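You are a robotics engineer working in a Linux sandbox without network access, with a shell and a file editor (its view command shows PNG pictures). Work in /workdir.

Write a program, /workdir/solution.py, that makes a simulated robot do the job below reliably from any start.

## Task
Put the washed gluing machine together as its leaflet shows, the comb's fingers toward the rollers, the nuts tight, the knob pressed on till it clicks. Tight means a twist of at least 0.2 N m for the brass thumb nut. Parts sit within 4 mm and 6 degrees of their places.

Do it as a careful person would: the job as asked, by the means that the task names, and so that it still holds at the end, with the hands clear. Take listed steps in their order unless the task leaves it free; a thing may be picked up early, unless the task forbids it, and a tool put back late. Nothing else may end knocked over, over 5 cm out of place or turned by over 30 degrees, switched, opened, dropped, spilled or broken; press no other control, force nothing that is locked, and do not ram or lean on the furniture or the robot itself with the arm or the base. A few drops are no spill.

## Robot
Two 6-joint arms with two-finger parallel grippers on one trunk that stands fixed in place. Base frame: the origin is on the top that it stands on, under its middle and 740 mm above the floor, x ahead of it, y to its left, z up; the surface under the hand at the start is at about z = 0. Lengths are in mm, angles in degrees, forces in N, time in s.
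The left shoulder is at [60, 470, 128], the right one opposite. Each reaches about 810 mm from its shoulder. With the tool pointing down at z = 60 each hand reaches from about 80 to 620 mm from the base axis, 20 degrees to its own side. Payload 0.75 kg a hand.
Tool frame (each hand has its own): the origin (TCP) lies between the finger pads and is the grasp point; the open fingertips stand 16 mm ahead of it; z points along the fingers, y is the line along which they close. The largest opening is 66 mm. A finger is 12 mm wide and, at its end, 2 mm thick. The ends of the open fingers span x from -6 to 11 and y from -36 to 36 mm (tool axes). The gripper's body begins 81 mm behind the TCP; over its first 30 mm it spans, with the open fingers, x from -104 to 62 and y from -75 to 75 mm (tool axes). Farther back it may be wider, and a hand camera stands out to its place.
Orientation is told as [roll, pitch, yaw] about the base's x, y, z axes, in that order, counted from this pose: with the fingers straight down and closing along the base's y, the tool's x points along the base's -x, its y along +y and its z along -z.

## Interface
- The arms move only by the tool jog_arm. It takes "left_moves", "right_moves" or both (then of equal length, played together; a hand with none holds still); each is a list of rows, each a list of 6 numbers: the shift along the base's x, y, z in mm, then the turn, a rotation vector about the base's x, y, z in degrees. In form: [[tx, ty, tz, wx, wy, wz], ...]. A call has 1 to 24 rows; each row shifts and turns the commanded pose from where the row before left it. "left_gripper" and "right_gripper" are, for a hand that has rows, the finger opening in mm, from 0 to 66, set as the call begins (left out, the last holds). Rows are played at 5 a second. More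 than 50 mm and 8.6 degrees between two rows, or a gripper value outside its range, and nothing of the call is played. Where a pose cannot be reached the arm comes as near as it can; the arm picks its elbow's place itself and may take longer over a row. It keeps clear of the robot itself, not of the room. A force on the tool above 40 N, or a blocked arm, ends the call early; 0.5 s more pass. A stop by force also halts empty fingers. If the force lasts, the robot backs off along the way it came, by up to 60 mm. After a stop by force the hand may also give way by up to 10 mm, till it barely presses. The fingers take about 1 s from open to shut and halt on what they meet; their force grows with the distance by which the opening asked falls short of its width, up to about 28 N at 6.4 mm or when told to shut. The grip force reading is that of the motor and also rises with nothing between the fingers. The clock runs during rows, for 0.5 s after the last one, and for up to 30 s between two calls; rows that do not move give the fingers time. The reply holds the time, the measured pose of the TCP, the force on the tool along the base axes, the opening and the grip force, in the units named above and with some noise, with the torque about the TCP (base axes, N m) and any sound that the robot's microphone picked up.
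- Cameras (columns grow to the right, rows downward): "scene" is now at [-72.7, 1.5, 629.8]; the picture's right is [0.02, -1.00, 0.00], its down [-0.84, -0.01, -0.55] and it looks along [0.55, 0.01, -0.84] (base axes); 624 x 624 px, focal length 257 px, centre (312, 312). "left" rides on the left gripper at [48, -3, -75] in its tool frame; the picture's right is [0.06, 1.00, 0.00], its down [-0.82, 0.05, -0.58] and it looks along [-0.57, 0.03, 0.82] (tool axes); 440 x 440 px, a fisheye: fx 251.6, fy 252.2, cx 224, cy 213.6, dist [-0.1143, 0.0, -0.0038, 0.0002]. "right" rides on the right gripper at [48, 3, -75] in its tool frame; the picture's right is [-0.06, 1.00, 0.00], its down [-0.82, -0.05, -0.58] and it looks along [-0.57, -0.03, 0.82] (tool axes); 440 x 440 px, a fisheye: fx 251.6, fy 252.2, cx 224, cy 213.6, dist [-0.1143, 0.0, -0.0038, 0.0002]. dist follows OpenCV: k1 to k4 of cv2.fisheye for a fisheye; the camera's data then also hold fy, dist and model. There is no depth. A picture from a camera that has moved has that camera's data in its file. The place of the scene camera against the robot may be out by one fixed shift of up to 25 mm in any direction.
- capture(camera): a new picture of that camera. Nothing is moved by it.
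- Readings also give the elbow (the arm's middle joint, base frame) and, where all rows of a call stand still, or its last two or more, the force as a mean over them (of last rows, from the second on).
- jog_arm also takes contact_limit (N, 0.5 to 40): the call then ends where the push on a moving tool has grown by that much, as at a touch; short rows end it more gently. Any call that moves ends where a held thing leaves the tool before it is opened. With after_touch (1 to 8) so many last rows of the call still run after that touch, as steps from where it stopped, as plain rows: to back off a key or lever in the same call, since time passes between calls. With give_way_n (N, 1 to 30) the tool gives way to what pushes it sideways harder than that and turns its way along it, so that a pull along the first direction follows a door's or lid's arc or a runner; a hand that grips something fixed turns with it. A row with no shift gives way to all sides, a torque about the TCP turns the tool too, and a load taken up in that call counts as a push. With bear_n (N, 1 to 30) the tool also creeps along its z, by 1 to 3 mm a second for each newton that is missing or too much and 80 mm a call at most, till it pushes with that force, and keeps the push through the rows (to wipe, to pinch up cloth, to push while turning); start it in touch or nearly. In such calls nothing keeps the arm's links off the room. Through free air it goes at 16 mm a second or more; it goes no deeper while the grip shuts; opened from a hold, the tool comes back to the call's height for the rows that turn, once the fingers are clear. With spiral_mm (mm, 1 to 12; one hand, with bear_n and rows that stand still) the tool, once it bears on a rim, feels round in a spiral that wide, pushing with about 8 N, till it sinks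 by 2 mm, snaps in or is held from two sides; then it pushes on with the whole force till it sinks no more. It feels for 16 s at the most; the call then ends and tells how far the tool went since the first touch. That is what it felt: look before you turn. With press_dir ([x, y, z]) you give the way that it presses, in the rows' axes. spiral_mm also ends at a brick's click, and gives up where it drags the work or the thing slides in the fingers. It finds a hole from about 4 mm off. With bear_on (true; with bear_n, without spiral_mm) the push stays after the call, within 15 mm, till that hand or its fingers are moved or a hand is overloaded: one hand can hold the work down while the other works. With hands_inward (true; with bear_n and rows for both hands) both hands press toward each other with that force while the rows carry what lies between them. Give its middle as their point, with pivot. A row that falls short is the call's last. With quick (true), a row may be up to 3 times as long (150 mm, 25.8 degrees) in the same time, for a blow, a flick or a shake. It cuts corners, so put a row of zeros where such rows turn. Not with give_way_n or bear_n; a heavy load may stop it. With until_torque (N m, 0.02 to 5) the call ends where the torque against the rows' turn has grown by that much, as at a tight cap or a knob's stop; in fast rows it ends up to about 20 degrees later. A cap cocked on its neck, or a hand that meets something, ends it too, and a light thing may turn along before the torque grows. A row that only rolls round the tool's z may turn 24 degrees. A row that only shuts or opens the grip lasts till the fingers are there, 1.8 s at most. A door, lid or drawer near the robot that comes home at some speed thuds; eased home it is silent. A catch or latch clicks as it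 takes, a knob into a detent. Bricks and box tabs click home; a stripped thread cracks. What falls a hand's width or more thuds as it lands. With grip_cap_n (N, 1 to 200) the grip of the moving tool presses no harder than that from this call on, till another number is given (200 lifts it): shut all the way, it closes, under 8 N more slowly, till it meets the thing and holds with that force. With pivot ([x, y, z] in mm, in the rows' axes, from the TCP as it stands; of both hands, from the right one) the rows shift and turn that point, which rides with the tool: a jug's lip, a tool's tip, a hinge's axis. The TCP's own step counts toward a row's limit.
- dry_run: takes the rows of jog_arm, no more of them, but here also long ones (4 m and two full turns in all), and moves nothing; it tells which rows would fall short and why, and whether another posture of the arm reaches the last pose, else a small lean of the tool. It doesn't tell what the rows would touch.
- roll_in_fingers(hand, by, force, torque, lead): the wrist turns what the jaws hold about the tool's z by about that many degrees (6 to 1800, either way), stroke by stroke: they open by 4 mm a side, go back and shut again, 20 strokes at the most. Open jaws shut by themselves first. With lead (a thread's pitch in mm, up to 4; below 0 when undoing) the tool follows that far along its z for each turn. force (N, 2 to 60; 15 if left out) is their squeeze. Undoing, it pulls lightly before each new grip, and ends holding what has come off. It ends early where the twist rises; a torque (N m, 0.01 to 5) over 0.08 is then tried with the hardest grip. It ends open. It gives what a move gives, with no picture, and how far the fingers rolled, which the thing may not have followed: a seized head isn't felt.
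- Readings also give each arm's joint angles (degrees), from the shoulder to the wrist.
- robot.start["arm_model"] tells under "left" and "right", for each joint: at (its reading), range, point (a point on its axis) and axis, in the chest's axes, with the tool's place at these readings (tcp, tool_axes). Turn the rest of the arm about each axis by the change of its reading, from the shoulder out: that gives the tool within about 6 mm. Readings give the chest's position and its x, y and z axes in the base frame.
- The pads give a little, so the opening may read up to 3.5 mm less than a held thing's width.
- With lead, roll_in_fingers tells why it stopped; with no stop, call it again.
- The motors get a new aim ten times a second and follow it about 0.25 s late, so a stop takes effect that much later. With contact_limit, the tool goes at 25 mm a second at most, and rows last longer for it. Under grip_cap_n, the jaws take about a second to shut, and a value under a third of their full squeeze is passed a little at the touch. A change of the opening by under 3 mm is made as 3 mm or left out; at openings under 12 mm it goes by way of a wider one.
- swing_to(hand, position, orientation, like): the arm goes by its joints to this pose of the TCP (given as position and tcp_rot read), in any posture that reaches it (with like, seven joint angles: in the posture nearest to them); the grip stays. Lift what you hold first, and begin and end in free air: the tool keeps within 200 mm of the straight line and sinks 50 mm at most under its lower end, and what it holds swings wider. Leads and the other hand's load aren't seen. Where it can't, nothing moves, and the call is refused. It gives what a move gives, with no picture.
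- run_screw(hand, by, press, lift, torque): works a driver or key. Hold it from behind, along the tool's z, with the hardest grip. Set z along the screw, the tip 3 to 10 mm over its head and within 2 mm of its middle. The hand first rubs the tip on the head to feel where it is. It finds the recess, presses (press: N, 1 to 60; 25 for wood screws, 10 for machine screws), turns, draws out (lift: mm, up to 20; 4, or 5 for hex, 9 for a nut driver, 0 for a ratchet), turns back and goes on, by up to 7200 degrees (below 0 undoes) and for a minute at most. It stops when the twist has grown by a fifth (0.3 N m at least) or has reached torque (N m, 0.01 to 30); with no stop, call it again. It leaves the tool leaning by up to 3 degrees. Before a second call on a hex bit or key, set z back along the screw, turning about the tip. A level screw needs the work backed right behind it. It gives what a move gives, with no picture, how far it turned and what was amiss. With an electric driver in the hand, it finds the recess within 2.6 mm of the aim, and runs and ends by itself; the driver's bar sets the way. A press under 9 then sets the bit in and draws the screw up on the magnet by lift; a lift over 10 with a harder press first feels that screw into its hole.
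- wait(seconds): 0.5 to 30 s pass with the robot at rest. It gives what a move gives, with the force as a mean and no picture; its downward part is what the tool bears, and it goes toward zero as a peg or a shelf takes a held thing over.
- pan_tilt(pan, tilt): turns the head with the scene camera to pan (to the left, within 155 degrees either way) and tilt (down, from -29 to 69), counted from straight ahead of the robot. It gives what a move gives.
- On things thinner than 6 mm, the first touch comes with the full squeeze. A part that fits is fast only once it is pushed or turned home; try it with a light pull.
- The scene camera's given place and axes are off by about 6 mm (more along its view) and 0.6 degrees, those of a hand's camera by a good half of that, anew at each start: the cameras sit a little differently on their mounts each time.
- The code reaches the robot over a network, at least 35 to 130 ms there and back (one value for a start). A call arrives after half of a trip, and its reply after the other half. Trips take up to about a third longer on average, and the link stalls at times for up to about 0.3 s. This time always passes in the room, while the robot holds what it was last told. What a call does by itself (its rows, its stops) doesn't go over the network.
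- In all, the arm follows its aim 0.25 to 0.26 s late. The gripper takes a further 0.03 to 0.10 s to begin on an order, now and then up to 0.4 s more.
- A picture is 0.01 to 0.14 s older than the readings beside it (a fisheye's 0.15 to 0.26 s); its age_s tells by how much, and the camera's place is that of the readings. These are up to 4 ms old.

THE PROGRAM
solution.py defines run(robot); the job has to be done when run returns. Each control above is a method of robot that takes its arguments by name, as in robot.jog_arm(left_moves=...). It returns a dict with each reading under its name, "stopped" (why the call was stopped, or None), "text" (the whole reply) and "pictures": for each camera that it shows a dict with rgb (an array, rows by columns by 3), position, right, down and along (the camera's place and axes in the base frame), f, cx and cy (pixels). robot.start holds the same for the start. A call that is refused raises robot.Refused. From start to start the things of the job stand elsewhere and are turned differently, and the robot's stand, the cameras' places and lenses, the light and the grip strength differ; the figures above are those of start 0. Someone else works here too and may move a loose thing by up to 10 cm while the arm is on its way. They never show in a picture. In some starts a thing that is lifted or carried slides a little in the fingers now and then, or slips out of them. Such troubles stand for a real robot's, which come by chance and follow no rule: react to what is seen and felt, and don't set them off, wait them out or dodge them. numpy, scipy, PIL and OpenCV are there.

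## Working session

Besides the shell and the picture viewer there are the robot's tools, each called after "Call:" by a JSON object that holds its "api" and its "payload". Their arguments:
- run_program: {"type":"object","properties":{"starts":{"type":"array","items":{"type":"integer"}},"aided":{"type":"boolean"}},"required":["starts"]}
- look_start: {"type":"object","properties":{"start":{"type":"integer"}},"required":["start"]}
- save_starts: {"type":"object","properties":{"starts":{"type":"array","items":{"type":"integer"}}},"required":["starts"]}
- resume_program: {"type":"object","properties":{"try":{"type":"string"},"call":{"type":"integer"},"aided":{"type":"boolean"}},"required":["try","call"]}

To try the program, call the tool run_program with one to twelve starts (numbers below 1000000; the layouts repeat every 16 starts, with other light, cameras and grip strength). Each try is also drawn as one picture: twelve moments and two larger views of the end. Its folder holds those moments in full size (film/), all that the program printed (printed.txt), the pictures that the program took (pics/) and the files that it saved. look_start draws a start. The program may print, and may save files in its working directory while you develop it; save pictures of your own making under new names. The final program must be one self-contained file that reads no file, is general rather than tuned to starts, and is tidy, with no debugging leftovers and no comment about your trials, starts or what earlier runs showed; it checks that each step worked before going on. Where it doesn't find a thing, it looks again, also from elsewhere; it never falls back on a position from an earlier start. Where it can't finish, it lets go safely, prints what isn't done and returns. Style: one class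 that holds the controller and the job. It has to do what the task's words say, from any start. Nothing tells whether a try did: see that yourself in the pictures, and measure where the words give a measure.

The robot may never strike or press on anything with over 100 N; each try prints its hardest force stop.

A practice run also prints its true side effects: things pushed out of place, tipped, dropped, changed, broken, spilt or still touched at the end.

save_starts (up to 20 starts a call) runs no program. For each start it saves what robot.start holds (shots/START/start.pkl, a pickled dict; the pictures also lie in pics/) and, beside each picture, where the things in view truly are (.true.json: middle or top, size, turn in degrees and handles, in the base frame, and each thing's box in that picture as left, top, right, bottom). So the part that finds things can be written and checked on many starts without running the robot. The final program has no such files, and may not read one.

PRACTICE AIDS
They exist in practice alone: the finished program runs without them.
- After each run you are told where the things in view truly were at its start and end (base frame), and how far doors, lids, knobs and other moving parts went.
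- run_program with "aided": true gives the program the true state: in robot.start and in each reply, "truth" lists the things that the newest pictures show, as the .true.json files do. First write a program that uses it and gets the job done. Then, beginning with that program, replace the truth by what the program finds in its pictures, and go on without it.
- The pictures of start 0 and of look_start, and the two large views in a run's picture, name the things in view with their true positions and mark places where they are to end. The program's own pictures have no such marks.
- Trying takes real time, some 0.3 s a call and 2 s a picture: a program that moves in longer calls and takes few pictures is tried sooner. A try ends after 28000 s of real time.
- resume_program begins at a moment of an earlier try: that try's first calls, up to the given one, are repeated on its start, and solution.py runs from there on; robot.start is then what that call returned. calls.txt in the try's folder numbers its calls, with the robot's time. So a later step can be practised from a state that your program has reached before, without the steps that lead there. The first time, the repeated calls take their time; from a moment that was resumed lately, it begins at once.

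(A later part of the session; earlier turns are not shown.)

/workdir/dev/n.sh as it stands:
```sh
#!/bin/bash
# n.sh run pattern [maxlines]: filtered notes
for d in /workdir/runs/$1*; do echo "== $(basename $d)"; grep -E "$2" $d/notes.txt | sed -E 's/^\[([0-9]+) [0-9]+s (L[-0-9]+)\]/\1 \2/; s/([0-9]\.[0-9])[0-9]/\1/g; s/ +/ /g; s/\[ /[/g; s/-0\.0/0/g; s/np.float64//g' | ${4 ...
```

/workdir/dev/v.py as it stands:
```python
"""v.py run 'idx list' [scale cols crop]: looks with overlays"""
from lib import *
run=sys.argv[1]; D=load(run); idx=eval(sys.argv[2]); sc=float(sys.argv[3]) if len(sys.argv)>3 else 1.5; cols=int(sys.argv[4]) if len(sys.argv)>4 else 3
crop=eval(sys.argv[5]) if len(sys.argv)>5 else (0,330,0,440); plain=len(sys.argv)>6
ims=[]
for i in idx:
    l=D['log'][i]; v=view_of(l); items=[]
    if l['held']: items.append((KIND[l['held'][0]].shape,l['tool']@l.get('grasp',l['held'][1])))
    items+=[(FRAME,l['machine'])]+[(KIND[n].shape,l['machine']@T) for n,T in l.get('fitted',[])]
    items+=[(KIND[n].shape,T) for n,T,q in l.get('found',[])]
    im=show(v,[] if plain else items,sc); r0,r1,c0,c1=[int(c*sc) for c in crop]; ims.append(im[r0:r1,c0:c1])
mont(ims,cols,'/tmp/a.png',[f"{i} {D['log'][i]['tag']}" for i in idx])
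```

```bash
cd /workdir; cat src/30_vision.py src/35_detect.py
```

```text
# ---------------------------------------------------------------------------------- pictures

MARGIN = 48  # the widest search in a picture, in pixels
BLANK, BURNT, MAT, YELLOW, WOOD, RED, BLACK, DIM, PALE = range(9)  # the tints that pixels are sorted by
EVIDENCE = {"yellow": np.float32((0, 0.1, -1, 1, -0.2, -1, -0.3, -0.3, -0.1)),  # of each tint for a colour
            "pale": np.float32((0, 0.5, -1, -0.5, -0.7, -1, -0.5, 0.3, 1)),
            "mirror": np.float32((0, 0.9, -0.6, -0.5, -0.5, -1, -0.2, 0.3, 1)),
            "shaft": np.float32((0, 1, -1.5, -0.5, -1, -1, 1, 2, 2)),
            "blade": np.float32((0, 0.5, -2, 5, 0.5, -1, 0, 0, 0)),
            "black": np.float32((0, 0, -1, -1, -0.7, -0.7, 1, 0.7, -0.2))}


def make_view(picture, fingers=None, mat=None):
    """A picture with its lens, its camera's pose as given, and the maps that are read from it."""
    rgb = np.asarray(picture["rgb"], np.float32)
    u, _, v = np.linalg.svd(np.array([picture[k] for k in ("right", "down", "along")], float).T)
    view = Record(pose=rigid(u @ v, picture["position"]), bend=picture.get("dist"), rgb=rgb,
                  focal=np.array((picture["f"], picture.get("fy", picture["f"]))),
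                  centre=np.array((picture["cx"], picture["cy"])) - 0.5,
                  image=cv2.GaussianBlur(16 * np.sqrt(rgb + 6), (0, 0), 0.6))
    view.free = np.zeros(rgb.shape[:2], bool)
    view.free[3:-3, 3:-3] = True
    if view.bend is not None:
        rows, columns = np.indices(view.free.shape)
        view.free &= np.hypot(columns - view.centre[0], rows - view.centre[1]) < 231
    if fingers:
        view.free &= ~finger_mask(view, *fingers)
    paint(view, mat)
    return view


def paint(view, mat=None):
    """Sort the pixels by their colour beside that of the green mat, and map the edges by direction.

    The mat is the greenest thing in sight, or the one that is like the mat of an earlier view.
    """
    rgb = cv2.GaussianBlur(view.rgb, (0, 0), 0.7) + 12
    logs = np.log(rgb)
    lit = view.free & (rgb[..., 1] > 65) & (rgb.max(2) < 260)
    hues = cv2.blur(logs[..., ::2] - logs[..., 1:2], (5, 5))
    if mat is None:
        alike = lit & (hues[..., 0] < np.percentile(hues[lit, 0], 4) + 0.07)
    else:
        alike = lit & (norm(hues - (mat[::2] - mat[1])) < 0.08)
    view.mat = np.median(logs[alike], 0) if mat is None or alike.sum() > 4000 else mat
    logs -= view.mat
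    warm, cool = logs[..., 0] - logs[..., 1], logs[..., 2] - logs[..., 1]
    view.tints = np.select(
        (~view.free,
         (cool < -0.14) & (cool < -0.72 * warm),
         (warm > 0.29) & (cool < -0.2 * warm),
         warm > 0.33,
         logs[..., 1] < -0.85,
         warm + np.maximum(cool, 0) < 0.11,
         rgb.max(2) > 260,
         logs[..., 1] < -0.55),
        (BLANK, YELLOW, WOOD, RED, BLACK, MAT, BURNT, DIM), PALE)
    soft = cv2.GaussianBlur(view.image, (0, 0), 0.8)
    right, down = (cv2.Sobel(soft, cv2.CV_32F, *order, scale=1 / 8) for order in ((1, 0), (0, 1)))
    steps = np.array([norm(right * math.cos(t) + down * math.sin(t)) for t in np.arange(8) * np.pi / 8])
    steps = np.maximum(steps - np.roll(steps, 4, 0), 0)
    view.edges = steps / (steps + 6)


def pixels(view, points):
    """Where points in camera axes show."""
    if view.bend is None:
        return points[..., :2] / np.maximum(points[..., 2:], 1) * view.focal + view.centre
    radius = norm(points[..., :2]) + 1e-9
    angle = np.minimum(np.arctan2(radius, points[..., 2]), 1.45)
    bent = angle * np.polyval((*view.bend[::-1], 1), angle * angle)
    return points[..., :2] * (bent / radius)[..., None] * view.focal + view.centre


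def project(view, points):
    return pixels(view, carry(inverse(view.pose), points))


def rays(view, places):
    """Unit directions, in camera axes, in which pixels look."""
    flat = (np.asarray(places, float) - view.centre) / view.focal
    bent = norm(flat) + 1e-9
    angle = np.arctan(bent)
    for _ in range(0 if view.bend is None else 12):
        angle = np.minimum(bent / np.polyval((*view.bend[::-1], 1), angle * angle), 1.45)
    return np.concatenate((flat * (np.sin(angle) / bent)[..., None], np.cos(angle)[..., None]), -1)


def on_level(view, places, height):
    """World points at this height that the pixels show."""
    ray = rays(view, places) @ view.pose[:3, :3].T
    return view.pose[:3, 3] + ray * (height - view.pose[2, 3]) / np.minimum(ray[..., 2:], -0.05)


def sample(mask, places):
    """A picture-sized map at these pixels; zero outside the picture."""
    spots = np.rint(places).astype(int)
    within = ((spots >= 0) & (spots < mask.shape[::-1])).all(-1)
    return mask[spots[..., 1] * within, spots[..., 0] * within] * within


def fill(size, polygons, grow=0):
    mask = np.zeros(size, np.uint8)
    for polygon in polygons:
        cv2.fillConvexPoly(mask, cv2.convexHull(np.rint(polygon * 8).astype(np.int32)), 1, shift=3)
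    return cv2.dilate(mask, disc(grow)) > 0


def disc(radius):
    return cv2.getStructuringElement(cv2.MORPH_ELLIPSE, (2 * radius + 1, 2 * radius + 1))


def silhouette(view, shape, place, grow=0):
    seen = inverse(view.pose) @ place
    return fill(view.free.shape, [pixels(view, carry(seen, piece)) for piece in shape.pieces], grow)


def finger_mask(view, mount, gap):
    levels = (TIP[2], 5, -10, -25, -36, -44, -52, -62, -81)
    pieces = [np.vstack((finger_section(a, gap), finger_section(b, gap))) * (1, side, 1)
              for side in SIDES for a, b in zip(levels, levels[1:])]
    pieces += [np.array(list(itertools.product((-30, 10), (y, y + 20), (-81, -90))))
               for y in range(-80, 80, 20)]
    return fill(view.free.shape, [pixels(view, carry(inverse(mount), p)) for p in pieces], 2)


def edge_peaks(view, points, tangents, reach):
    """Search across model edges (camera axes) for steps in colour.

    Gives the steps' offsets in pixels and their signed sizes, how each offset changes when its
    point moves, and the edge's pixels per mm.
    """
    places = pixels(view, points)
    slopes = np.stack([pixels(view, points + 0.05 * axis) - places for axis in AXES], 2) / 0.05
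    along = np.einsum("nij,nj->ni", slopes, tangents)
    scale = norm(along) + 1e-9
    along /= scale[:, None]
    normal = np.c_[-along[:, 1], along[:, 0]]
    offsets = np.arange(-reach - 1, reach + 1.01, 0.5)
    spots = places[:, None] + offsets[:, None] * normal[:, None]
    profile = sum(cv2.remap(view.image, (spots + k * along[:, None]).astype(np.float32), None,
                            cv2.INTER_CUBIC, borderMode=cv2.BORDER_REPLICATE) for k in (-1, 0, 1)) / 3
    change = profile[:, 2:] - profile[:, :-2]
    size = norm(change)
    before, here, after = size[:, :-2], size[:, 1:-1], size[:, 2:]
    peak = (here > before) & (here >= after)
    found = offsets[2:-2] + 0.25 * (before - after) / np.minimum(before - 2 * here + after, -1e-6)
    return (found * peak, here * peak * np.sign(change.sum(2))[:, 1:-1],
            np.einsum("ni,nij->nj", normal, slopes), scale)


def solve_edges(found, strength, slopes, weight, stiffness, offset, reach):
    """The small pose change that lays edges on nearby steps, and what the steps tell about it."""
    step = np.zeros(6)
    for width in np.geomspace(0.6 * reach, max(0.2 * reach, 0.6), 6):
        share = strength * np.exp(-0.5 * ((found - (slopes @ step)[:, None]) / width) ** 2)
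        total = share.sum(1)
        trust = weight * total / (total + 0.15) / max(width, 1) ** 2
        information = slopes.T @ (slopes * trust[:, None])
        pull = slopes.T @ (trust * (share * found).sum(1) / (total + 1e-9))
        step = np.linalg.solve(information + stiffness, pull - stiffness @ offset)
    hits = (strength * np.exp(-0.5 * ((found - (slopes @ step)[:, None]) / 0.8) ** 2)).max(1)
    return step, information, hits


def in_sight(view, shape, place, others=()):
    """World points and tangents of those edges of a shape that the picture should show."""
    eye = carry(inverse(place), view.pose[:3, 3])
    points, tangents = outline(shape, eye)
    keep = sample(view.free, project(view, carry(place, points)))
    keep &= norm(np.cross(tangents, unit(points - eye))) > 0.25
    keep[keep] = ~hidden(shape, eye, points[keep])
    points, tangents = carry(place, points[keep]), tangents[keep] @ place[:3, :3].T
    for other, where in others:
        back = inverse(where)
        keep = ~hidden(other, carry(back, view.pose[:3, 3]), carry(back, points), 0)
        points, tangents = points[keep], tangents[keep]
    return points, tangents


def fit_edges(view, shape, guess, doubt, others=(), reaches=(6, 4, 2.5), start=None):
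    """Refine a shape's world pose, given with this covariance, on the edges in the picture."""
    fit = Record(pose=guess if start is None else start, score=0, length=0)
    stiffness, turn = np.linalg.inv(doubt), view.pose[:3, :3]
    for reach in reaches:
        points, tangents = in_sight(view, shape, fit.pose, others)
        if len(points) < 8:
            return Record(pose=guess, score=0, length=0)
        found, size, slopes, scale = edge_peaks(
            view, carry(inverse(view.pose), points), tangents @ turn, reach)
        slopes = slopes @ turn.T
        slopes = np.c_[slopes, np.radians(np.cross(points - fit.pose[:3, 3], slopes))]
        weight = np.minimum(scale * shape.step / 2.5, 1)
        step, fit.information, hits = solve_edges(
            found, size ** 2 / (size ** 2 + 64), slopes, weight / 2, stiffness,
            between(guess, fit.pose), reach)
        fit.pose, fit.length = moved(fit.pose, step), weight.sum()
        fit.score = hits @ weight / fit.length
    return fit


def fit_fingers(view, mount, gap):
    """The camera's true pose in the tool, from the outline of the open, empty fingers."""
    corners = ((8.67, 0, 15.2), (-0.96, 0, 15.2), (-20.4, 5.4, -38), (8.67, 2.1, 15.2), (16.9, 20.2, -26))
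    a, b, c, d, e = np.array(corners) + (0, gap / 2, 0)
    points, tangents = map(np.vstack, zip(line(a, b, 1.2), line(b, c, 2), line(e, d, 1.6)))
    points = np.vstack((points, points * (1, -1, 1)))
    tangents = np.vstack((tangents, tangents * (-1, 1, -1)))
    stiffness, tool = np.linalg.inv(spread((5, 5, 5, 0.1, 0.1, 0.1))), inverse(mount)
    for reach in (24, 14, 8, 4, 2.5):
        seen = carry(tool, points)
        found, size, slopes, _ = edge_peaks(view, seen, tangents @ tool[:3, :3].T, reach)
        size = np.maximum(size, 0)
        step, _, _ = solve_edges(
            found, size ** 2 / (size ** 2 + 225), np.c_[slopes, np.radians(np.cross(seen, slopes))],
            1, stiffness, between(np.eye(4), tool @ mount), reach)
        tool = twist(step) @ tool
    return inverse(tool)


def blobs(mask, least):
    """The connected patches of a mask that have at least so many pixels, largest first."""
    _, labels, stats, _ = cv2.connectedComponentsWithStats(mask.astype(np.uint8))
    areas = stats[1:, cv2.CC_STAT_AREA]
    return [labels == k + 1 for k in np.argsort(-areas) if areas[k] >= least]


def middle(mask):
    return np.argwhere(mask).mean(0)[::-1]


def edge_match(view, shape, place, radius, others=()):
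    """How well a shape's edges lie on the picture's, for each shift of up to so many pixels."""
    points, tangents = in_sight(view, shape, place, others)
    places = project(view, points)
    along = project(view, points + 0.1 * tangents) - places
    direction = np.rint(np.arctan2(along[:, 0], -along[:, 1]) * 8 / np.pi).astype(int) % 8
    if getattr(view, "padded", None) is None:
        view.padded = np.pad((view.edges - 0.25) * view.free, ((0, 0), (MARGIN, MARGIN), (MARGIN, MARGIN)))
    windows = np.lib.stride_tricks.sliding_window_view(view.padded, (2 * radius + 1,) * 2, (1, 2))
    columns, rows = np.rint(places).astype(int).T + MARGIN - radius
    weight = np.float32(np.minimum(norm(along) * 10 * shape.step, 2.5))
    return np.tensordot(weight, windows[direction, rows, columns], 1)


def best_shift(scores):
    row, column = np.unravel_index(scores.argmax(), scores.shape)
    return np.array((column, row)) - len(scores) // 2, scores[row, column]


def shifted(view, place, shift, level=False):
    """A pose moved so that it shows these pixels further on: round the camera, or on its level."""
    spot = project(view, place[:3, 3])
    if level:
        return rigid(place[:3, :3], on_level(view, spot + shift, place[2, 3]))
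    turn = np.degrees(np.cross(rays(view, spot), rays(view, spot + shift)))
    return view.pose @ twist(np.r_[0, 0, 0, turn]) @ inverse(view.pose) @ place


def find_frame(view, guess, doubt):
    """The frame's pose in this view when it is only roughly known."""
    starts = []
    for yaw, height in itertools.product(range(-9, 10, 3), (0, -12, 12)):
        start = lifted(guess @ pose(yaw=yaw), height)
        shift, score = best_shift(edge_match(view, FRAME, start, 45))
        starts.append((score, shifted(view, start, shift)))
    starts.sort(key=lambda pair: -pair[0])
    return max((fit_edges(view, FRAME, guess, doubt, (), (9, 6, 4, 2.5), start) for _, start in starts[:6]),
               key=lambda fit: fit.score)


# ---------------------------------------------------------------------------------- finding parts

def seeds(view, kind, centre, radius):
    """Places and headings where, seen from above, a patch has the colour and the size of a kind."""
    def box(image, size):
        return cv2.boxFilter(image, -1, tuple(int(side / cell) | 1 for side in size[::-1]),
                             normalize=False, borderType=cv2.BORDER_CONSTANT)

    cell, plan = 2, np.array(kind.plan)
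    half = int((radius + plan.max() / 2) / cell) + 8
    rows, columns = (np.indices((2 * half + 1,) * 2) - half) * cell
    points = np.stack((rows + centre[0], columns + centre[1], 0 * rows + kind.rests[0][2, 3]), -1)
    top = sample(EVIDENCE[kind.coats[0][0]][view.rest], project(view, points))
    best, heading = np.full(top.shape, -1.), np.zeros(top.shape)
    near, far = np.maximum(plan, 24) + 12, np.maximum(plan, 24) + 24
    inner, gap, outer = (box(np.ones((201, 201)), size)[100, 100] for size in (plan, near, far))
    for yaw in np.arange(0, 180, max(45 * plan.min() / plan.max(), 2)):
        turn = cv2.getRotationMatrix2D((half, half), -yaw, 1)
        turned = cv2.warpAffine(top, turn, top.shape)
        alike = np.maximum(turned, 0)
        score = box(turned, plan) / inner - (box(alike, far) - box(alike, near)) / (outer - gap)
        score = cv2.warpAffine(score, turn, top.shape, flags=cv2.INTER_LINEAR | cv2.WARP_INVERSE_MAP)
        heading[score > best] = yaw
        best = np.maximum(best, score)
    best[np.hypot(rows, columns) > radius] = -1
    found = []
    while best.max() > 0.2 and len(found) < kind.count + 3:
        peak = np.unravel_index(best.argmax(), best.shape)
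        found.append((points[peak], heading[peak]))
        offsets = (points - points[peak]) @ spin(2, heading[peak])
        best[(np.abs(offsets[..., :2]) < 0.3 * plan + 16).all(-1)] = -1
    return found


def tint_match(view, kind, place, radius):
    """How much a part's silhouette covers of its colours, for each shift of up to so many pixels."""
    seen, total = inverse(view.pose) @ place, 0
    for colour, pieces in kind.coats:
        pieces = [pixels(view, carry(seen, piece)) for piece in pieces]
        low, high = np.vstack(pieces).min(0).astype(int) - 1, np.vstack(pieces).max(0).astype(int) + 2
        mask = fill((high - low)[::-1], [piece - low for piece in pieces])
        tints = cv2.warpAffine(view.rest, np.c_[np.eye(2), radius - low], high - low + 2 * radius,
                               flags=cv2.INTER_NEAREST)
        total += cv2.matchTemplate(EVIDENCE[colour][tints], np.float32(mask), cv2.TM_CCORR)
    return total


def rest_doubt(kind, place, shift=4, turn=6):
    height, roll, pitch = kind.play
    return spread((shift, shift, height, roll, pitch, turn), spin(2, heading_of(place)))


def heading_of(place):
    x, y = place[:2, 1] if abs(place[2, 1]) < 0.7 else place[:2, 0]
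    return math.degrees(math.atan2(-x, y))


def judge(view, kind, fit):
    """Rate a fitted part: its merit against rivals for the same pixels, and its quality by itself."""
    fit.kind, fit.mask = kind, silhouette(view, kind.shape, fit.pose)
    scale = view.focal[0] / norm(fit.pose[:3, 3] - view.pose[:3, 3])
    near, far = (cv2.dilate(np.uint8(fit.mask), disc(int(k + k * scale))) > 0 for k in (2, 4))
    inner, ring = (EVIDENCE[kind.coats[0][0]][view.tints[mask & view.open]] for mask in (fit.mask, far & ~near))
    fit.shown = len(inner) / max(fit.mask.sum(), 1) * np.mean(sample(view.open | view.covered, project(view, carry(fit.pose, kind.cloud))))
    total = tint_match(view, kind, fit.pose, 0).item()
    fit.merit = (fit.score - 0.3) * fit.length + total / (4 + 4 * scale)
    fit.merit *= np.clip(1.25 + carry(fit.pose, kind.cloud)[:, 2].min() / 20, 0.5, 1)
    fit.inner, fit.ring = total / (len(inner) + 1), np.maximum(ring, 0).sum() / (len(ring) + 1)
    fit.quality = fit.score + min(fit.inner, 0.9) - fit.ring
    fit.scale = scale
    return fit


def match(view, kind, rests, point, yaw, others):
    """The best fit of a kind of part near a seed, in one of these rests."""
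    radius = min(int(view.focal[0] / norm(point - view.pose[:3, 3]) * (5 + max(kind.plan) / 9)) + 2, MARGIN)
    swings = (0,) if kind.axis == 2 else range(0, 180, 15) if max(kind.plan) < 50 else (-3, 0, 3)
    ends = (0,) if any(turn[2, 2] > 0.99 and turn[0, 0] < -0.99 for turn in kind.turns) else (0, 180)
    fits = []
    for rest, end in itertools.product(rests, ends):
        starts = []
        for swing in swings:
            start = pose(*point[:2], yaw=yaw + swing + end) @ rest
            shift, score = best_shift(edge_match(view, kind.shape, start, radius, others)
                                      + tint_match(view, kind, start, radius) / 4)
            starts.append((score, shifted(view, start, shift, level=True)))
        for _, start in sorted(starts, key=lambda pair: -pair[0])[:1 + (len(starts) > 3)]:
            fit = fit_edges(view, kind.shape, start, rest_doubt(kind, start), others, (6, 4, 3, 2.5) if max(kind.plan) > 100 else (4, 3, 2.5))
            fits.append(judge(view, kind, fit))
    return max(fits, key=lambda fit: fit.merit)


def find_parts(view, kinds, centre, radius, others, fallen=()):
    """The parts of these kinds that a view shows round a place, apart from the other things."""
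    view.covered = np.any([silhouette(view, shape, place, 2) for shape, place in others], 0)
    view.open = view.free & ~view.covered
    view.rest = np.uint8(view.tints * view.open)
    fits = []
    for kind in kinds:
        rests = kind.rests + kind.falls * (kind.name in fallen)
        fits += [match(view, kind, rests, *seed, others) for seed in seeds(view, kind, centre, radius)]
    taken, found = np.zeros_like(view.free), []
    for fit in sorted(fits, key=lambda fit: -fit.merit):
        if fit.quality > 1 and fit.shown > 0.5 and (taken & fit.mask).sum() < 0.4 * fit.mask.sum():
            taken |= fit.mask
            found.append(fit)
    return found


def bored_end(view, place):
    """Which end (1 or -1) of a knob's outline has the bore, by the face in view; None if neither shows."""
    eye = carry(inverse(place), view.pose[:3, 3])
    if abs(eye[1]) - 14 < 0.2 * norm(eye):
        return None
    end = np.sign(eye[1])
    hub, rim = (np.median(sample(view.rgb.sum(2) + 10, project(view, carry(place, np.vstack(
        [circle((1, 0, 0, 0, 0, radius), 14 * end, 16)[0] for radius in radii]))))) for radii in ((1, 2.5, 4), (9, 12, 15)))
    return end if hub < 0.8 * rim else -end


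def fit_held(view, kind, grasp, width, others):
    """How a part sits in the fingers, which may have let it slide or swing since it sat so."""
    def refine(slip):
        guess = view.tool @ pose(*TIP) @ slip @ pose(*-TIP) @ grasp
        lever = np.eye(6)
        lever[:3, 3:] = np.radians(np.cross(AXES, carry(view.tool, TIP) - guess[:3, 3]))
        return fit_edges(view, kind.shape, guess, lever @ doubt @ lever.T, others)

    doubt = spread((2, 0.8, 2, 1 if width > 10 else 4, 4, 1), view.tool[:3, :3])
    fit = refine(np.eye(4))
    if fit.length > 30 and fit.score < 0.62:
        fits = [refine(pose(x, 0, z, pitch=pitch)) for x, z, pitch in itertools.product(
            (-5, 0, 5), (-5, 0, 5), (-24, -12, 0, 12, 24))]
        fit = max([fit] + [other for other in fits if other.length > 0.7 * fit.length
                           and other.score > max(fit.score + 0.1, 0.55)], key=lambda other: other.score)
    return nearest(kind, inverse(view.tool) @ fit.pose, grasp) if fit.score > 0.35 else grasp, fit


def colour_shown(view, kind, place, others):
    """How much of a part's colour there is where other things leave it in sight, from -1 to 1."""
    colour, pieces = kind.coats[0]
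    points = carry(place, np.vstack([piece.mean(0) + share * (piece - piece.mean(0))
                                     for piece in pieces for share in (0.2, 0.4, 0.6, 0.75, 0.85)]))
    for other, where in others:
        back = inverse(where)
        points = points[~hidden(other, carry(back, view.pose[:3, 3]), carry(back, points), 0)]
    tints = sample(view.tints, project(view, points))
    return EVIDENCE[colour][tints].sum() / (np.count_nonzero(tints) + 2)


def fit_seated(view, step, place, others):
    """Where a part truly is that should sit at this place; None if it isn't seen there."""
    fits = [fit_edges(view, step.kind.shape, moved(place, np.r_[short * step.back, 0, 0, 0]),
                      spread((1, 2, 3, 2, 2, 1)), others) for short in (0, 6, 12, 18)]
    for fit in fits:
        fit.colour = colour_shown(view, step.kind, fit.pose, others)
        fit.merit = (fit.score + fit.colour / 2 + 0.15 * (fit is fits[0])) * (fit.length > 0.7 * fits[0].length)
    fit = max(fits, key=lambda fit: fit.merit)
    view.seated = fits  #dev
    return nearest(step.kind, fit.pose, place) if fit.merit > 0.52 else None
```

```bash
cd /workdir; ls runs | tail -12; dev/n.sh 036_start42 "." 75 tail
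```

```text
029_start19
030_start19
031_start19
032_start19
033_start19
034_start19
035_start19
036_start32
036_start35
036_start40
036_start42
036_start45
== 036_start42
709 L191 line_up 2 [0.1 -0.8 -0.6] [0.4 -0.2 -0.3]
719 L192 line_up 2 [0.0 -0.5 -0.1] [-0.2 0.2 0.1]
722 L192 IDLE 7 0.0
725 L192 TWIST 0.3 [0.0 0.2 0.3 0.4]
729 L192 DONE 15 call 729 wall 990
729 L192 ===== 15 nut
729 L192 PLAN nut right 2.5 True [212.5 -333.8 6.5] tool z [0.0 0.0 -1.0] x [-0.9 -0.2 0]
731 L193 scan [array([-1.5, -1.0, 0.3, 0, -0.1, 0])]
731 L193 refit 0.6 [0.0 0.0 0.0 0 -0.1 0]
733 L193 line_up 1 [-0.6 -0.3 0.6] [0.1 0.5 0.3]
734 L194 refit 0.6 [0.0 0.2 -0.3 0.3 0 0.0]
735 L194 miss [-0.3 -0.2 -0.1 0.7 -0.5 0.4]
736 L194 gap 25.0 24.5
738 L195 hold 0.7 72 [-0.4 0.1 -0.4 -0.1 2.4 0] frame 0.8 73
740 L196 hold 0.7 71 [0.2 0.2 -0.2 0.5 -0.6 0] frame 0.8 332
742 L197 hold 0.7 71 [0.0 -0.2 -0.1 -0.1 1.4 0.0] frame 0.8 302
744 L197 line_up 2 [0.5 -0.2 0.3] [0 0 0.0]
746 L198 hold 0.7 71 [0.0 0 0.2 -0.1 -2.0 0] frame 0.8 308
746 L198 PECK False [0.0 0.0 0.0] [-0.4 -0.3 6.9 1.4 -1.3 0] short -4.1 [-2.8, -2.2, 10.4]
754 L199 line_up 2 [0.8 -0.4 1.0] [0.1 -0.2 0]
764 L200 line_up 2 [0.0 0.9 -0.6] [-0.2 0.2 0]
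774 L201 line_up 2 [1.0 -0.3 -0.2] [0.0 0.2 0.1]
784 L202 line_up 2 [0.4 0.3 0] [0 0.1 -0.6]
794 L203 line_up 2 [-0.3 0.2 -0.8] [0.0 0.1 -0.1]
804 L204 line_up 2 [0.7 0.0 0.3] [-0.1 0.0 -0.5]
814 L205 line_up 2 [0 0.4 0.4] [0 0.1 0.1]
817 L205 IDLE 7 0.0
832 L205 TWIST 0.3 [0 0.0 0.1 0.2 0.2 0.3 0.3 0.3 0.2 0.3 0.3 0.3 0.2 0.2 0.2 0.4]
836 L205 DONE 16 call 836 wall 1100
836 L205 ===== 16 nut
836 L205 PLAN nut right 2.5 True [473.7 -484.6 6.2] tool z [0.0 0 -1.0] x [-1.0 0.0 0]
838 L206 scan [array([-0.1, 0.3, 1.5, 0.1, -0.7, 0.0])]
838 L206 refit 0.6 [-0.2 0.0 0.6 0.0 -0.5 0.0]
842 L206 line_up 3 [0 1.1 -0.1] [0.1 0.0 0.0]
843 L207 refit 0.6 [0.4 0.0 -0.9 0.3 -0.1 0.1]
845 L207 miss [-1.4 -1.1 0.7 0.4 -0.2 0.1]
846 L207 gap 25.0 24.9
848 L208 hold 0.7 70 [0 0.3 0.1 0.2 3.2 0] frame 0.0 0
850 L209 hold 0.7 70 [0.3 0.0 -0.5 0.2 0.4 0] frame 0.8 301
852 L210 hold 0.7 70 [0.2 0 -0.2 0.2 0.5 0] frame 0.8 272
853 L210 line_up 1 [0.0 0.0 -0.1] [0.4 -0.1 -0.2]
855 L211 hold 0.7 70 [-0.1 0.0 0.0 0.2 1.6 0] frame 0.8 274
855 L211 PECK False [0.0 0.0 0.0] [-0.7 -0.4 7.1 -1.6 1.0 0.2] short -3.9 [-1.9, -0.1, 12.3]
857 L211 line_up 2 [-0.2 -0.1 -0.3] [0.0 0.1 0.2]
859 L212 hold 0.6 75 [-1.7 0.1 3.5 0.2 33.8 0.4] frame 0.8 323
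859 L212 PECK False [0.0 0.0 0.0] [5.6 5.8 6.8 -22.8 22.4 -0.2] short 2.3 [1.7, 2.2, 10.3]
860 L212 SETBACK the right arm is at the end of its reach do:1825 start_nut:1659 insert:1581 peck:1553 line_up:1158 play:1076
862 L213 hold 0.7 77 [-0.2 -0.2 -1.4 -0.4 0.5 0.3] frame 0.8 288
864 L214 hold 0.8 77 [-0.2 0.0 0.4 0 0 0.0] frame 0.0 0
864 L214 SETBACK the right arm is at the end of its reach set_down:1482 glide:1126 follow:1119 play:1076
866 L215 hold 0.7 77 [-0.1 0 0.2 0 0 0.0] frame 0.0 0
868 L216 hold 0.8 77 [0.0 0.0 0 0.0 0 0] frame 0.0 0
870 L216 set [-7.0 27.6 4.7 -26.2 -2.4 42.2]
874 L217 ===== 16 nut
874 L217 PLAN nut right 1.9 True [465.6 -460.6 7.9] tool z [0.0 0.0 -1.0] x [-0.5 -0.8 0]
876 L218 scan [array([0.5, 0.3, -1.3, -0.7, 0.5, 0.0])]
876 L218 refit 0.7 [0.0 0.0 0.0 0.1 0.0 0]
879 L218 line_up 2 [-1.0 0.3 -0.9] [-0.1 0 -0.5]
880 L219 refit 0.6 [0 -0.8 0.9 0.1 -0.2 0]
881 L219 miss [-0.9 -1.1 -0.1 -0.2 0.1 -0.4]
882 L219 gap 25.0 25.5
884 L220 hold 0.8 70 [-0.1 0.2 -0.1 0.1 2.1 0] frame 0.0 0
886 L221 hold 0.7 70 [0.2 0.1 -0.4 0.2 0.4 0] frame 0.8 272
888 L222 hold 0.7 70 [0.2 0 -0.2 0.2 0.2 0] frame 0.8 265
889 L222 line_up 1 [0.1 -0.1 0.3] [0.4 -0.1 0]
891 L223 hold 0.7 70 [0.2 0.0 0.1 0.4 1.2 0] frame 0.8 268
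891 L223 PECK False [0.0 0.0 0.0] [-0.6 -0.2 7.1 -1.5 0.7 0] short -3.9 [-3.1, -1.8, 12.5]
895 L223 STOP stopped in row 6 (right hand): the held thing left the tool; the commanded pose is now the
895 L223 SETBACK the nut slipped out of the right hand do:1825 start_nut:1659 insert:1581 peck:1553 line_up:1158 play:1096
957 L251 ===== 16 nut
957 L251 SETBACK no nut is seen within reach do:1825 start_nut:1657 fetch:1521 choose:1511
1022 L279 ===== 16 nut
1022 L279 SETBACK no nut is seen within reach do:1825 start_nut:1657 fetch:1521 choose:1511
1087 L307 ===== 16 nut
1087 L307 SETBACK no nut is seen within reach do:1825 start_nut:1657 fetch:1521 choose:1511
```

```bash
cd /workdir; dev/n.sh 036 "CHECK|TWIST|IDLE|FRAME|SETBACK|CENSUS" 60
```

```text
== 036_start32
0 L-1 FRAME 0.7 373.9
57 L26 CENSUS bea(160,72,1.7) bea(407,-185,1.5) beav(226,-338,1.5) beav(302,-321,1.4) bra(237,282,1.6) cap(400,-492,1.4) cap(215,-261,1.3) com(475,242
82 L34 CHECK [0 0.3 -0.3 -0.6 -0.1 -0.1]
108 L42 CHECK [-0.1 0.3 11.3 -1.2 0.5 1.1]
110 L43 CHECK [0.1 -0.6 0.3 0.2 -0.3 0.0]
110 L43 SETBACK no pan is seen within reach do:1825 put_in:1602 fetch:1521 choose:1511
201 L79 CHECK [-0.2 -0.9 0.8 -0.2 -0.8 0.4]
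227 L86 CHECK [0.8 0.6 -0.2 0.0 0 -0.1]
227 L86 SETBACK no comb is seen within reach do:1825 put_in:1602 fetch:1521 choose:1511
231 L87 SETBACK no comb is seen within reach do:1825 put_in:1602 fetch:1521 choose:1511
235 L88 SETBACK no comb is seen within reach do:1825 put_in:1602 fetch:1521 choose:1511
239 L89 SETBACK no comb is seen within reach do:1825 put_in:1602 fetch:1521 choose:1511
243 L90 SETBACK no comb is seen within reach do:1825 put_in:1602 fetch:1521 choose:1511
247 L91 SETBACK no comb is seen within reach do:1825 put_in:1602 fetch:1521 choose:1511
== 036_start35
0 L-1 FRAME 0.7 443.9
58 L25 CENSUS beav(186,-327,1.6) beav(247,-368,1.5) bea(163,-55,1.5) bea(109,-228,1.6) bra(162,219,1.7) cap(622,-342,1.3) cap(374,-317,1.3) com(404,22
87 L33 CHECK [0.1 0 0.6 -0.1 0.0 -0.3]
114 L41 CHECK [-0.3 -0.3 0.1 0.4 -0.1 0.3]
144 L49 CHECK [0.7 -0.3 0.5 -0.4 -0.6 0]
173 L59 CHECK [0.7 -1.6 -0.6 -0.5 0 -0.3]
222 L72 CHECK [-0.1 0.8 0.2 -0.2 0.0 0.0]
254 L80 SETBACK the steel roller slipped out of the left hand do:1825 put_in:1604 insert:1581 peck:1567 rub:1573 trace:1131 play:1096
328 L109 SETBACK no steel roller is seen within reach do:1825 put_in:1602 fetch:1521 choose:1511
401 L138 SETBACK no steel roller is seen within reach do:1825 put_in:1602 fetch:1521 choose:1511
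474 L167 SETBACK no steel roller is seen within reach do:1825 put_in:1602 fetch:1521 choose:1511
544 L195 SETBACK no steel roller is seen within reach do:1825 put_in:1602 fetch:1521 choose:1511
616 L223 SETBACK no steel roller is seen within reach do:1825 put_in:1602 fetch:1521 choose:1511
== 036_start40
0 L-1 FRAME 0.7 400.9
57 L26 CENSUS beav(41,-274,1.6) beav(139,-278,1.5) bea(201,-407,1.7) bea(258,-211,1.5) bra(95,232,1.5) cap(218,-289,1.4) cap(364,-104,1.3) com(349,323
104 L39 CHECK [-0.2 0.2 -0.4 -0.7 -0.2 -0.1]
133 L47 CHECK [0.0 0.0 -0.1 -0.5 -0.2 0.1]
157 L54 CHECK [0.4 -0.6 0.7 0 -0.7 -0.3]
180 L61 SETBACK the brass roller slipped out of the left hand do:1825 put_in:1604 insert:1581 peck:1553 line_up:1158 play:1096
254 L92 SETBACK no brass roller is seen within reach do:1825 put_in:1602 fetch:1521 choose:1511
325 L122 SETBACK no brass roller is seen within reach do:1825 put_in:1602 fetch:1521 choose:1511
393 L151 SETBACK no brass roller is seen within reach do:1825 put_in:1602 fetch:1521 choose:1511
464 L181 SETBACK no brass roller is seen within reach do:1825 put_in:1602 fetch:1521 choose:1511
536 L211 SETBACK no brass roller is seen within reach do:1825 put_in:1602 fetch:1521 choose:1511
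== 036_start42
0 L-1 FRAME 0.8 489.8
60 L27 CENSUS bea(97,-191,1.7) beav(368,-470,1.7) beav(221,-501,1.7) bea(475,-142,1.5) bra(153,189,1.7) cap(403,-327,1.6) cap(316,-549,1.4) com(398,23
86 L35 CHECK [-0.2 0.1 1.0 -0.1 0.0 0.0]
119 L44 CHECK [-0.1 -0.2 1.3 0 0.1 0.5]
142 L51 CHECK [0.8 0.9 0.0 -0.2 -0.4 -0.4]
166 L58 CHECK [1.4 0.0 -0.7 0.0 0.0 0.1]
202 L68 CHECK [-0.4 -1.2 0.8 0.3 -0.1 0.3]
233 L77 CHECK [0.6 0.0 -1.3 -0.3 0 -0.1]
259 L85 CHECK [0.0 0.3 1.7 -0.1 0.0 0]
284 L93 CHECK [-0.1 -0.3 0.7 0.5 0.1 -0.1]
308 L100 CHECK [1.1 1.5 -1.4 -0.2 0 0.1]
332 L108 CHECK [0.0 -0.1 0.2 0.3 0.0 -0.2]
356 L116 CHECK [0.5 0.1 -0.3 -0.3 0.1 -0.1]
380 L125 CHECK [0.6 -0.1 0.1 0.4 0.8 -0.5]
404 L133 CHECK [1.3 0.0 -0.3 0.3 0 0.1]
472 L152 SETBACK the nut does not go in do:1825 start_nut:1659 insert:1584
551 L171 SETBACK the right arm is at the end of its reach do:1826 tighten:1690 regrip:1678 line_up:1158 play:1076
623 L179 IDLE 7 0.0
630 L179 TWIST 0.3 [-0.1 0.3 0.2 0.2 0.2 0.1 0.3 0.4]
722 L192 IDLE 7 0.0
725 L192 TWIST 0.3 [0.0 0.2 0.3 0.4]
817 L205 IDLE 7 0.0
832 L205 TWIST 0.3 [0 0.0 0.1 0.2 0.2 0.3 0.3 0.3 0.2 0.3 0.3 0.3 0.2 0.2 0.2 0.4]
860 L212 SETBACK the right arm is at the end of its reach do:1825 start_nut:1659 insert:1581 peck:1553 line_up:1158 play:1076
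864 L214 SETBACK the right arm is at the end of its reach set_down:1482 glide:1126 follow:1119 play:1076
895 L223 SETBACK the nut slipped out of the right hand do:1825 start_nut:1659 insert:1581 peck:1553 line_up:1158 play:1096
957 L251 SETBACK no nut is seen within reach do:1825 start_nut:1657 fetch:1521 choose:1511
1022 L279 SETBACK no nut is seen within reach do:1825 start_nut:1657 fetch:1521 choose:1511
1087 L307 SETBACK no nut is seen within reach do:1825 start_nut:1657 fetch:1521 choose:1511
== 036_start45
0 L-1 FRAME 0.7 388.1
58 L26 CENSUS bea(175,-65,1.7) bea(326,-361,1.5) beav(281,-421,1.7) beav(283,-284,1.6) bra(247,296,1.6) cap(363,-481,1.4) cap(91,-262,1.4) com(477,387
91 L35 CHECK [0.3 -0.2 -1.1 -0.6 -0.6 -0.3]
101 L37 SETBACK the bearing slipped out of the right hand do:1825 put_in:1602 fetch:1523 take:1452 grab:1435 shift:1136 trace:1131 play:1096
129 L46 CHECK [-0.1 -0.8 0 -0.6 0.5 -0.1]
157 L53 CHECK [0.3 -0.5 0.4 -0.1 -0.5 0.3]
182 L61 CHECK [0.5 -1.5 -0.4 0 0.0 0.0]
185 L62 SETBACK the comb does not lie where it was seen do:1825 put_in:1602 fetch:1523 take:1452 refit:1401
191 L64 SETBACK the comb does not lie where it was seen do:1825 put_in:1602 fetch:1523 take:1452 refit:1401
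205 L67 SETBACK the fingers did not close on the comb do:1825 put_in:1602 fetch:1523 take:1452 grab:1432
211 L69 SETBACK the comb does not lie where it was seen do:1825 put_in:1602 fetch:1523 take:1452 refit:1401
222 L72 SETBACK the comb does not lie where it was seen do:1825 put_in:1602 fetch:1523 take:1452 grab:1419 refit:1401
228 L74 SETBACK the comb does not lie where it was seen do:1825 put_in:1602 fetch:1523 take:1452 refit:1401
```

```bash
cd /workdir; dev/n.sh 036_start42 "." 1000 | sed -n '/DONE 13/,/DONE 14/p' | grep -v hold | cut -c1-140 | head -70
```

```text
404 L133 DONE 13 call 404 wall 619
404 L133 ===== 13 nut
404 L133 PLAN nut right 2.5 True [192.3 -558.3 6.1] tool z [0 0.0 -1.0] x [-0.8 0.5 0.0]
406 L134 scan [array([-0.2, 0.2, 0.4, 0.0, 0, 0])]
406 L134 refit 0.7 [0 0.0 0.2 0.0 0.1 0]
408 L134 line_up 1 [-0.5 -0.5 -0.3] [-0.3 -0.4 0.0]
409 L135 refit 0.6 [-0.4 -0.1 0 0.1 0.2 0]
410 L135 miss [0.0 0.8 0.1 0.0 0.2 0.0]
411 L135 gap 24.5 25.0
420 L138 line_up 2 [-0.2 -0.4 -1.7] [-0.3 -0.2 -0.1]
422 L139 PECK False [0.0 0.0 0.0] [0.4 0.4 11.3 3.5 -1.5 0.1] short 0.6 [0.1, 0.4, 13.2]
423 L139 line_up 1 [0.2 -0.4 -0.1] [-2.8 1.1 0]
425 L140 PECK False [0.0 0.0 0.0] [-0.4 -0.3 7.0 2.5 -0.9 0.1] short -3.8 [0.4, 1.7, 9.8]
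426 L140 line_up 1 [0.4 -0.3 -1.0] [-2.4 0.9 0]
428 L141 PECK False [0.5 0.0 0.0] [-0.5 -0.5 7.3 2.1 -1.0 0.1] short -3.6 [-0.2, -0.6, 10.9]
429 L141 line_up 1 [-0.4 -0.2 -0.9] [-2.1 1.0 0]
431 L142 PECK False [-0.6 0.4 0.0] [0.3 1.3 10.8 2.7 -1.4 0.0] short 0.0 [0.8, 0.9, 13.0]
433 L142 line_up 2 [0.1 0 0.7] [0 0.0 -0.2]
435 L143 PECK False [0.1 -0.9 0.0] [-0.5 -0.7 7.9 1.4 -0.8 0.1] short -3.1 [0.3, 1.1, 9.5]
437 L143 line_up 2 [0.5 0.1 0.4] [0.0 0.1 0.2]
439 L144 PECK False [0.5 0.9 0.0] [0.8 1.7 11.6 1.2 -1.0 -0.1] short 0.5 [-0.7, 0.4, 12.5]
441 L144 line_up 2 [-0.1 0.7 0] [0.0 0 0.0]
443 L145 PECK False [-1.1 -0.3 0.0] [-0.8 -0.6 8.3 1.4 -0.9 -0.1] short -2.8 [0.6, 2.7, 11.2]
445 L145 line_up 2 [0.4 0.1 0.8] [0.0 0 -0.1]
447 L146 PECK False [1.1 -0.6 0.0] [0.9 -0.6 12.2 1.6 -1.0 0] short 1.1 [1.1, 2.0, 12.5]
449 L146 line_up 2 [0.1 -0.4 0] [-0.2 0.2 -0.1]
451 L147 PECK False [-0.5 1.3 0.0] [-0.8 1.9 12.1 1.0 -0.5 0.0] short 0.9 [0.5, 0.1, 12.8]
453 L147 line_up 2 [-0.1 0.6 -1.2] [-0.4 0.1 0]
455 L148 PECK False [-0.6 -1.4 0.0] [-0.2 -2.4 11.7 0.8 -0.7 0.0] short 0.5 [1.4, 2.1, 13.0]
457 L148 line_up 2 [0.0 0.6 1.6] [-0.1 0.2 -0.1]
459 L149 PECK False [1.5 0.7 0.0] [1.7 0 11.4 0.9 -0.8 0.1] short 0.2 [0.7, 1.3, 12.8]
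462 L149 line_up 3 [0.2 0.0 -0.1] [-0.3 0.5 -0.1]
464 L150 PECK False [-1.6 0.5 0.0] [-1.8 0.4 11.6 0.3 -0.8 0.0] short 0.3 [0.9, 1.5, 12.4]
466 L150 line_up 2 [-0.4 0.3 -1.7] [0.0 0.5 0]
468 L151 PECK False [0.9 -1.5 0.0] [1.1 -2.3 11.8 0.7 -0.9 0.0] short 0.6 [1.4, 0.3, 12.1]
470 L151 line_up 2 [0 0.0 0.5] [0.0 0.5 -0.1]
472 L152 PECK False [0.4 1.8 0.0] [0.6 2.1 11.6 0.2 -0.8 0.0] short 0.3 [0.8, 2.5, 12.2]
472 L152 SETBACK the nut does not go in do:1825 start_nut:1659 insert:1584
479 L154 set [-0.8 0.8 -0.8 -0.2 0.2 0.0]
483 L155 ===== 13 nut
483 L155 PLAN nut right 2.3 True [191.2 -557.5 6.9] tool z [0 0.0 -1.0] x [-0.8 0.5 0.0]
485 L156 scan [array([0, 0.2, 0.4, 0.1, 0.2, 0])]
485 L156 refit 0.7 [0 0.0 0.3 0.1 0.2 0.0]
488 L156 line_up 2 [0.2 -0.4 0.7] [-0.2 -0.4 0.0]
489 L157 refit 0.6 [-0.9 -0.1 -1.0 -0.1 -0.4 0]
490 L157 miss [-0.3 0.4 0.0 0.1 1.0 0.0]
491 L157 gap 24.2 25.6
500 L160 line_up 2 [0.0 -0.2 -0.8] [0 0 0.1]
502 L161 PECK False [0.0 0.0 0.0] [-0.6 -0.6 8.0 1.3 -0.8 0] short -3.1 [0.3, 0.8, 11.2]
503 L161 line_up 1 [0.1 -0.1 -1.1] [-1.4 0.8 0.0]
505 L162 PECK False [0.0 0.0 0.0] [-0.4 -0.8 8.0 1.6 -1.1 0] short -3.0 [-0.2, 1.5, 11.7]
507 L162 line_up 2 [0.4 0.2 1.7] [0 0 -0.1]
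509 L163 PECK False [0.5 0.0 0.0] [-0.9 -0.9 8.3 1.2 -0.7 0.1] short -2.8 [0.4, 1.5, 10.7]
512 L163 line_up 3 [0.0 -0.4 -0.4] [0.1 0.1 -0.2]
514 L164 PECK False [-0.6 0.4 0.0] [-0.4 1.2 12.0 1.8 -1.6 0.2] short 1.0 [1.0, 2.6, 12.9]
518 L164 line_up 4 [0.1 0.4 0.9] [0 -0.2 0.1]
520 L165 PECK False [0.1 -0.9 0.0] [-0.8 -0.9 8.3 1.2 -0.4 0.0] short -2.9 [1.3, 5.1, 10.3]
522 L165 line_up 2 [-0.6 0.0 0.1] [0.0 0.2 0]
524 L166 PECK False [0.5 0.9 0.0] [1.6 1.3 12.2 2.1 -1.6 0.0] short 1.3 [2.1, 4.2, 12.5]
526 L166 line_up 2 [0.3 0.2 0.5] [0.1 -0.1 -0.2]
528 L167 PECK False [-1.1 -0.3 0.0] [-1.1 -0.7 8.1 1.7 -0.8 0.2] short -2.9 [2.6, 4.8, 8.7]
530 L167 line_up 2 [0 -0.7 0.6] [0.0 0 0.0]
532 L168 PECK False [1.1 -0.6 0.0] [1.3 0.3 11.0 -1.5 1.2 0.0] short 0 [2.0, 2.9, 13.9]
536 L168 line_up 4 [-0.1 0.2 1.6] [-0.1 0.2 0.4]
538 L169 PECK False [-0.5 1.3 0.0] [-0.4 0.6 12.2 4.2 -2.9 -0.4] short 1.8 [2.0, 3.3, 12.2]
542 L169 line_up 4 [0.3 -0.4 -1.1] [0.2 -0.5 -0.3]
544 L170 PECK False [-0.6 -1.4 0.0] [-0.4 0.1 6.1 0.8 0.3 0.4] short -5.1 [4.7, 8.1, 6.6]
551 L171 SETBACK the right arm is at the end of its reach do:1826 tighten:1690 regrip:1678 line_up:1158 play:1076
553 L171 ===== 13 nut
560 L173 line_up 2 [0.3 0.1 0] [0.1 0 -0.1]
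```

```bash
cd /workdir/dev; python v.py 036_start42 "[210,211,212,222,223,198]" 2 3 "(120,340,110,340)" p; cat /workdir/runs/036_start42/printed.txt | tail -20
```

```text
[60 174s cpu66] complete [ 298.00 -148.00]
Setback: the nut does not go in.
Setback: the right arm is at the end of its reach.
Setback: the right arm is at the end of its reach.
Setback: the right arm is at the end of its reach.
Setback: the nut slipped out of the right hand.
Setback: no nut is seen within reach.
Setback: no nut is seen within reach.
Setback: no nut is seen within reach.
[1091 1942s cpu200] undone [16, 17] wall 1464 MB 322
```

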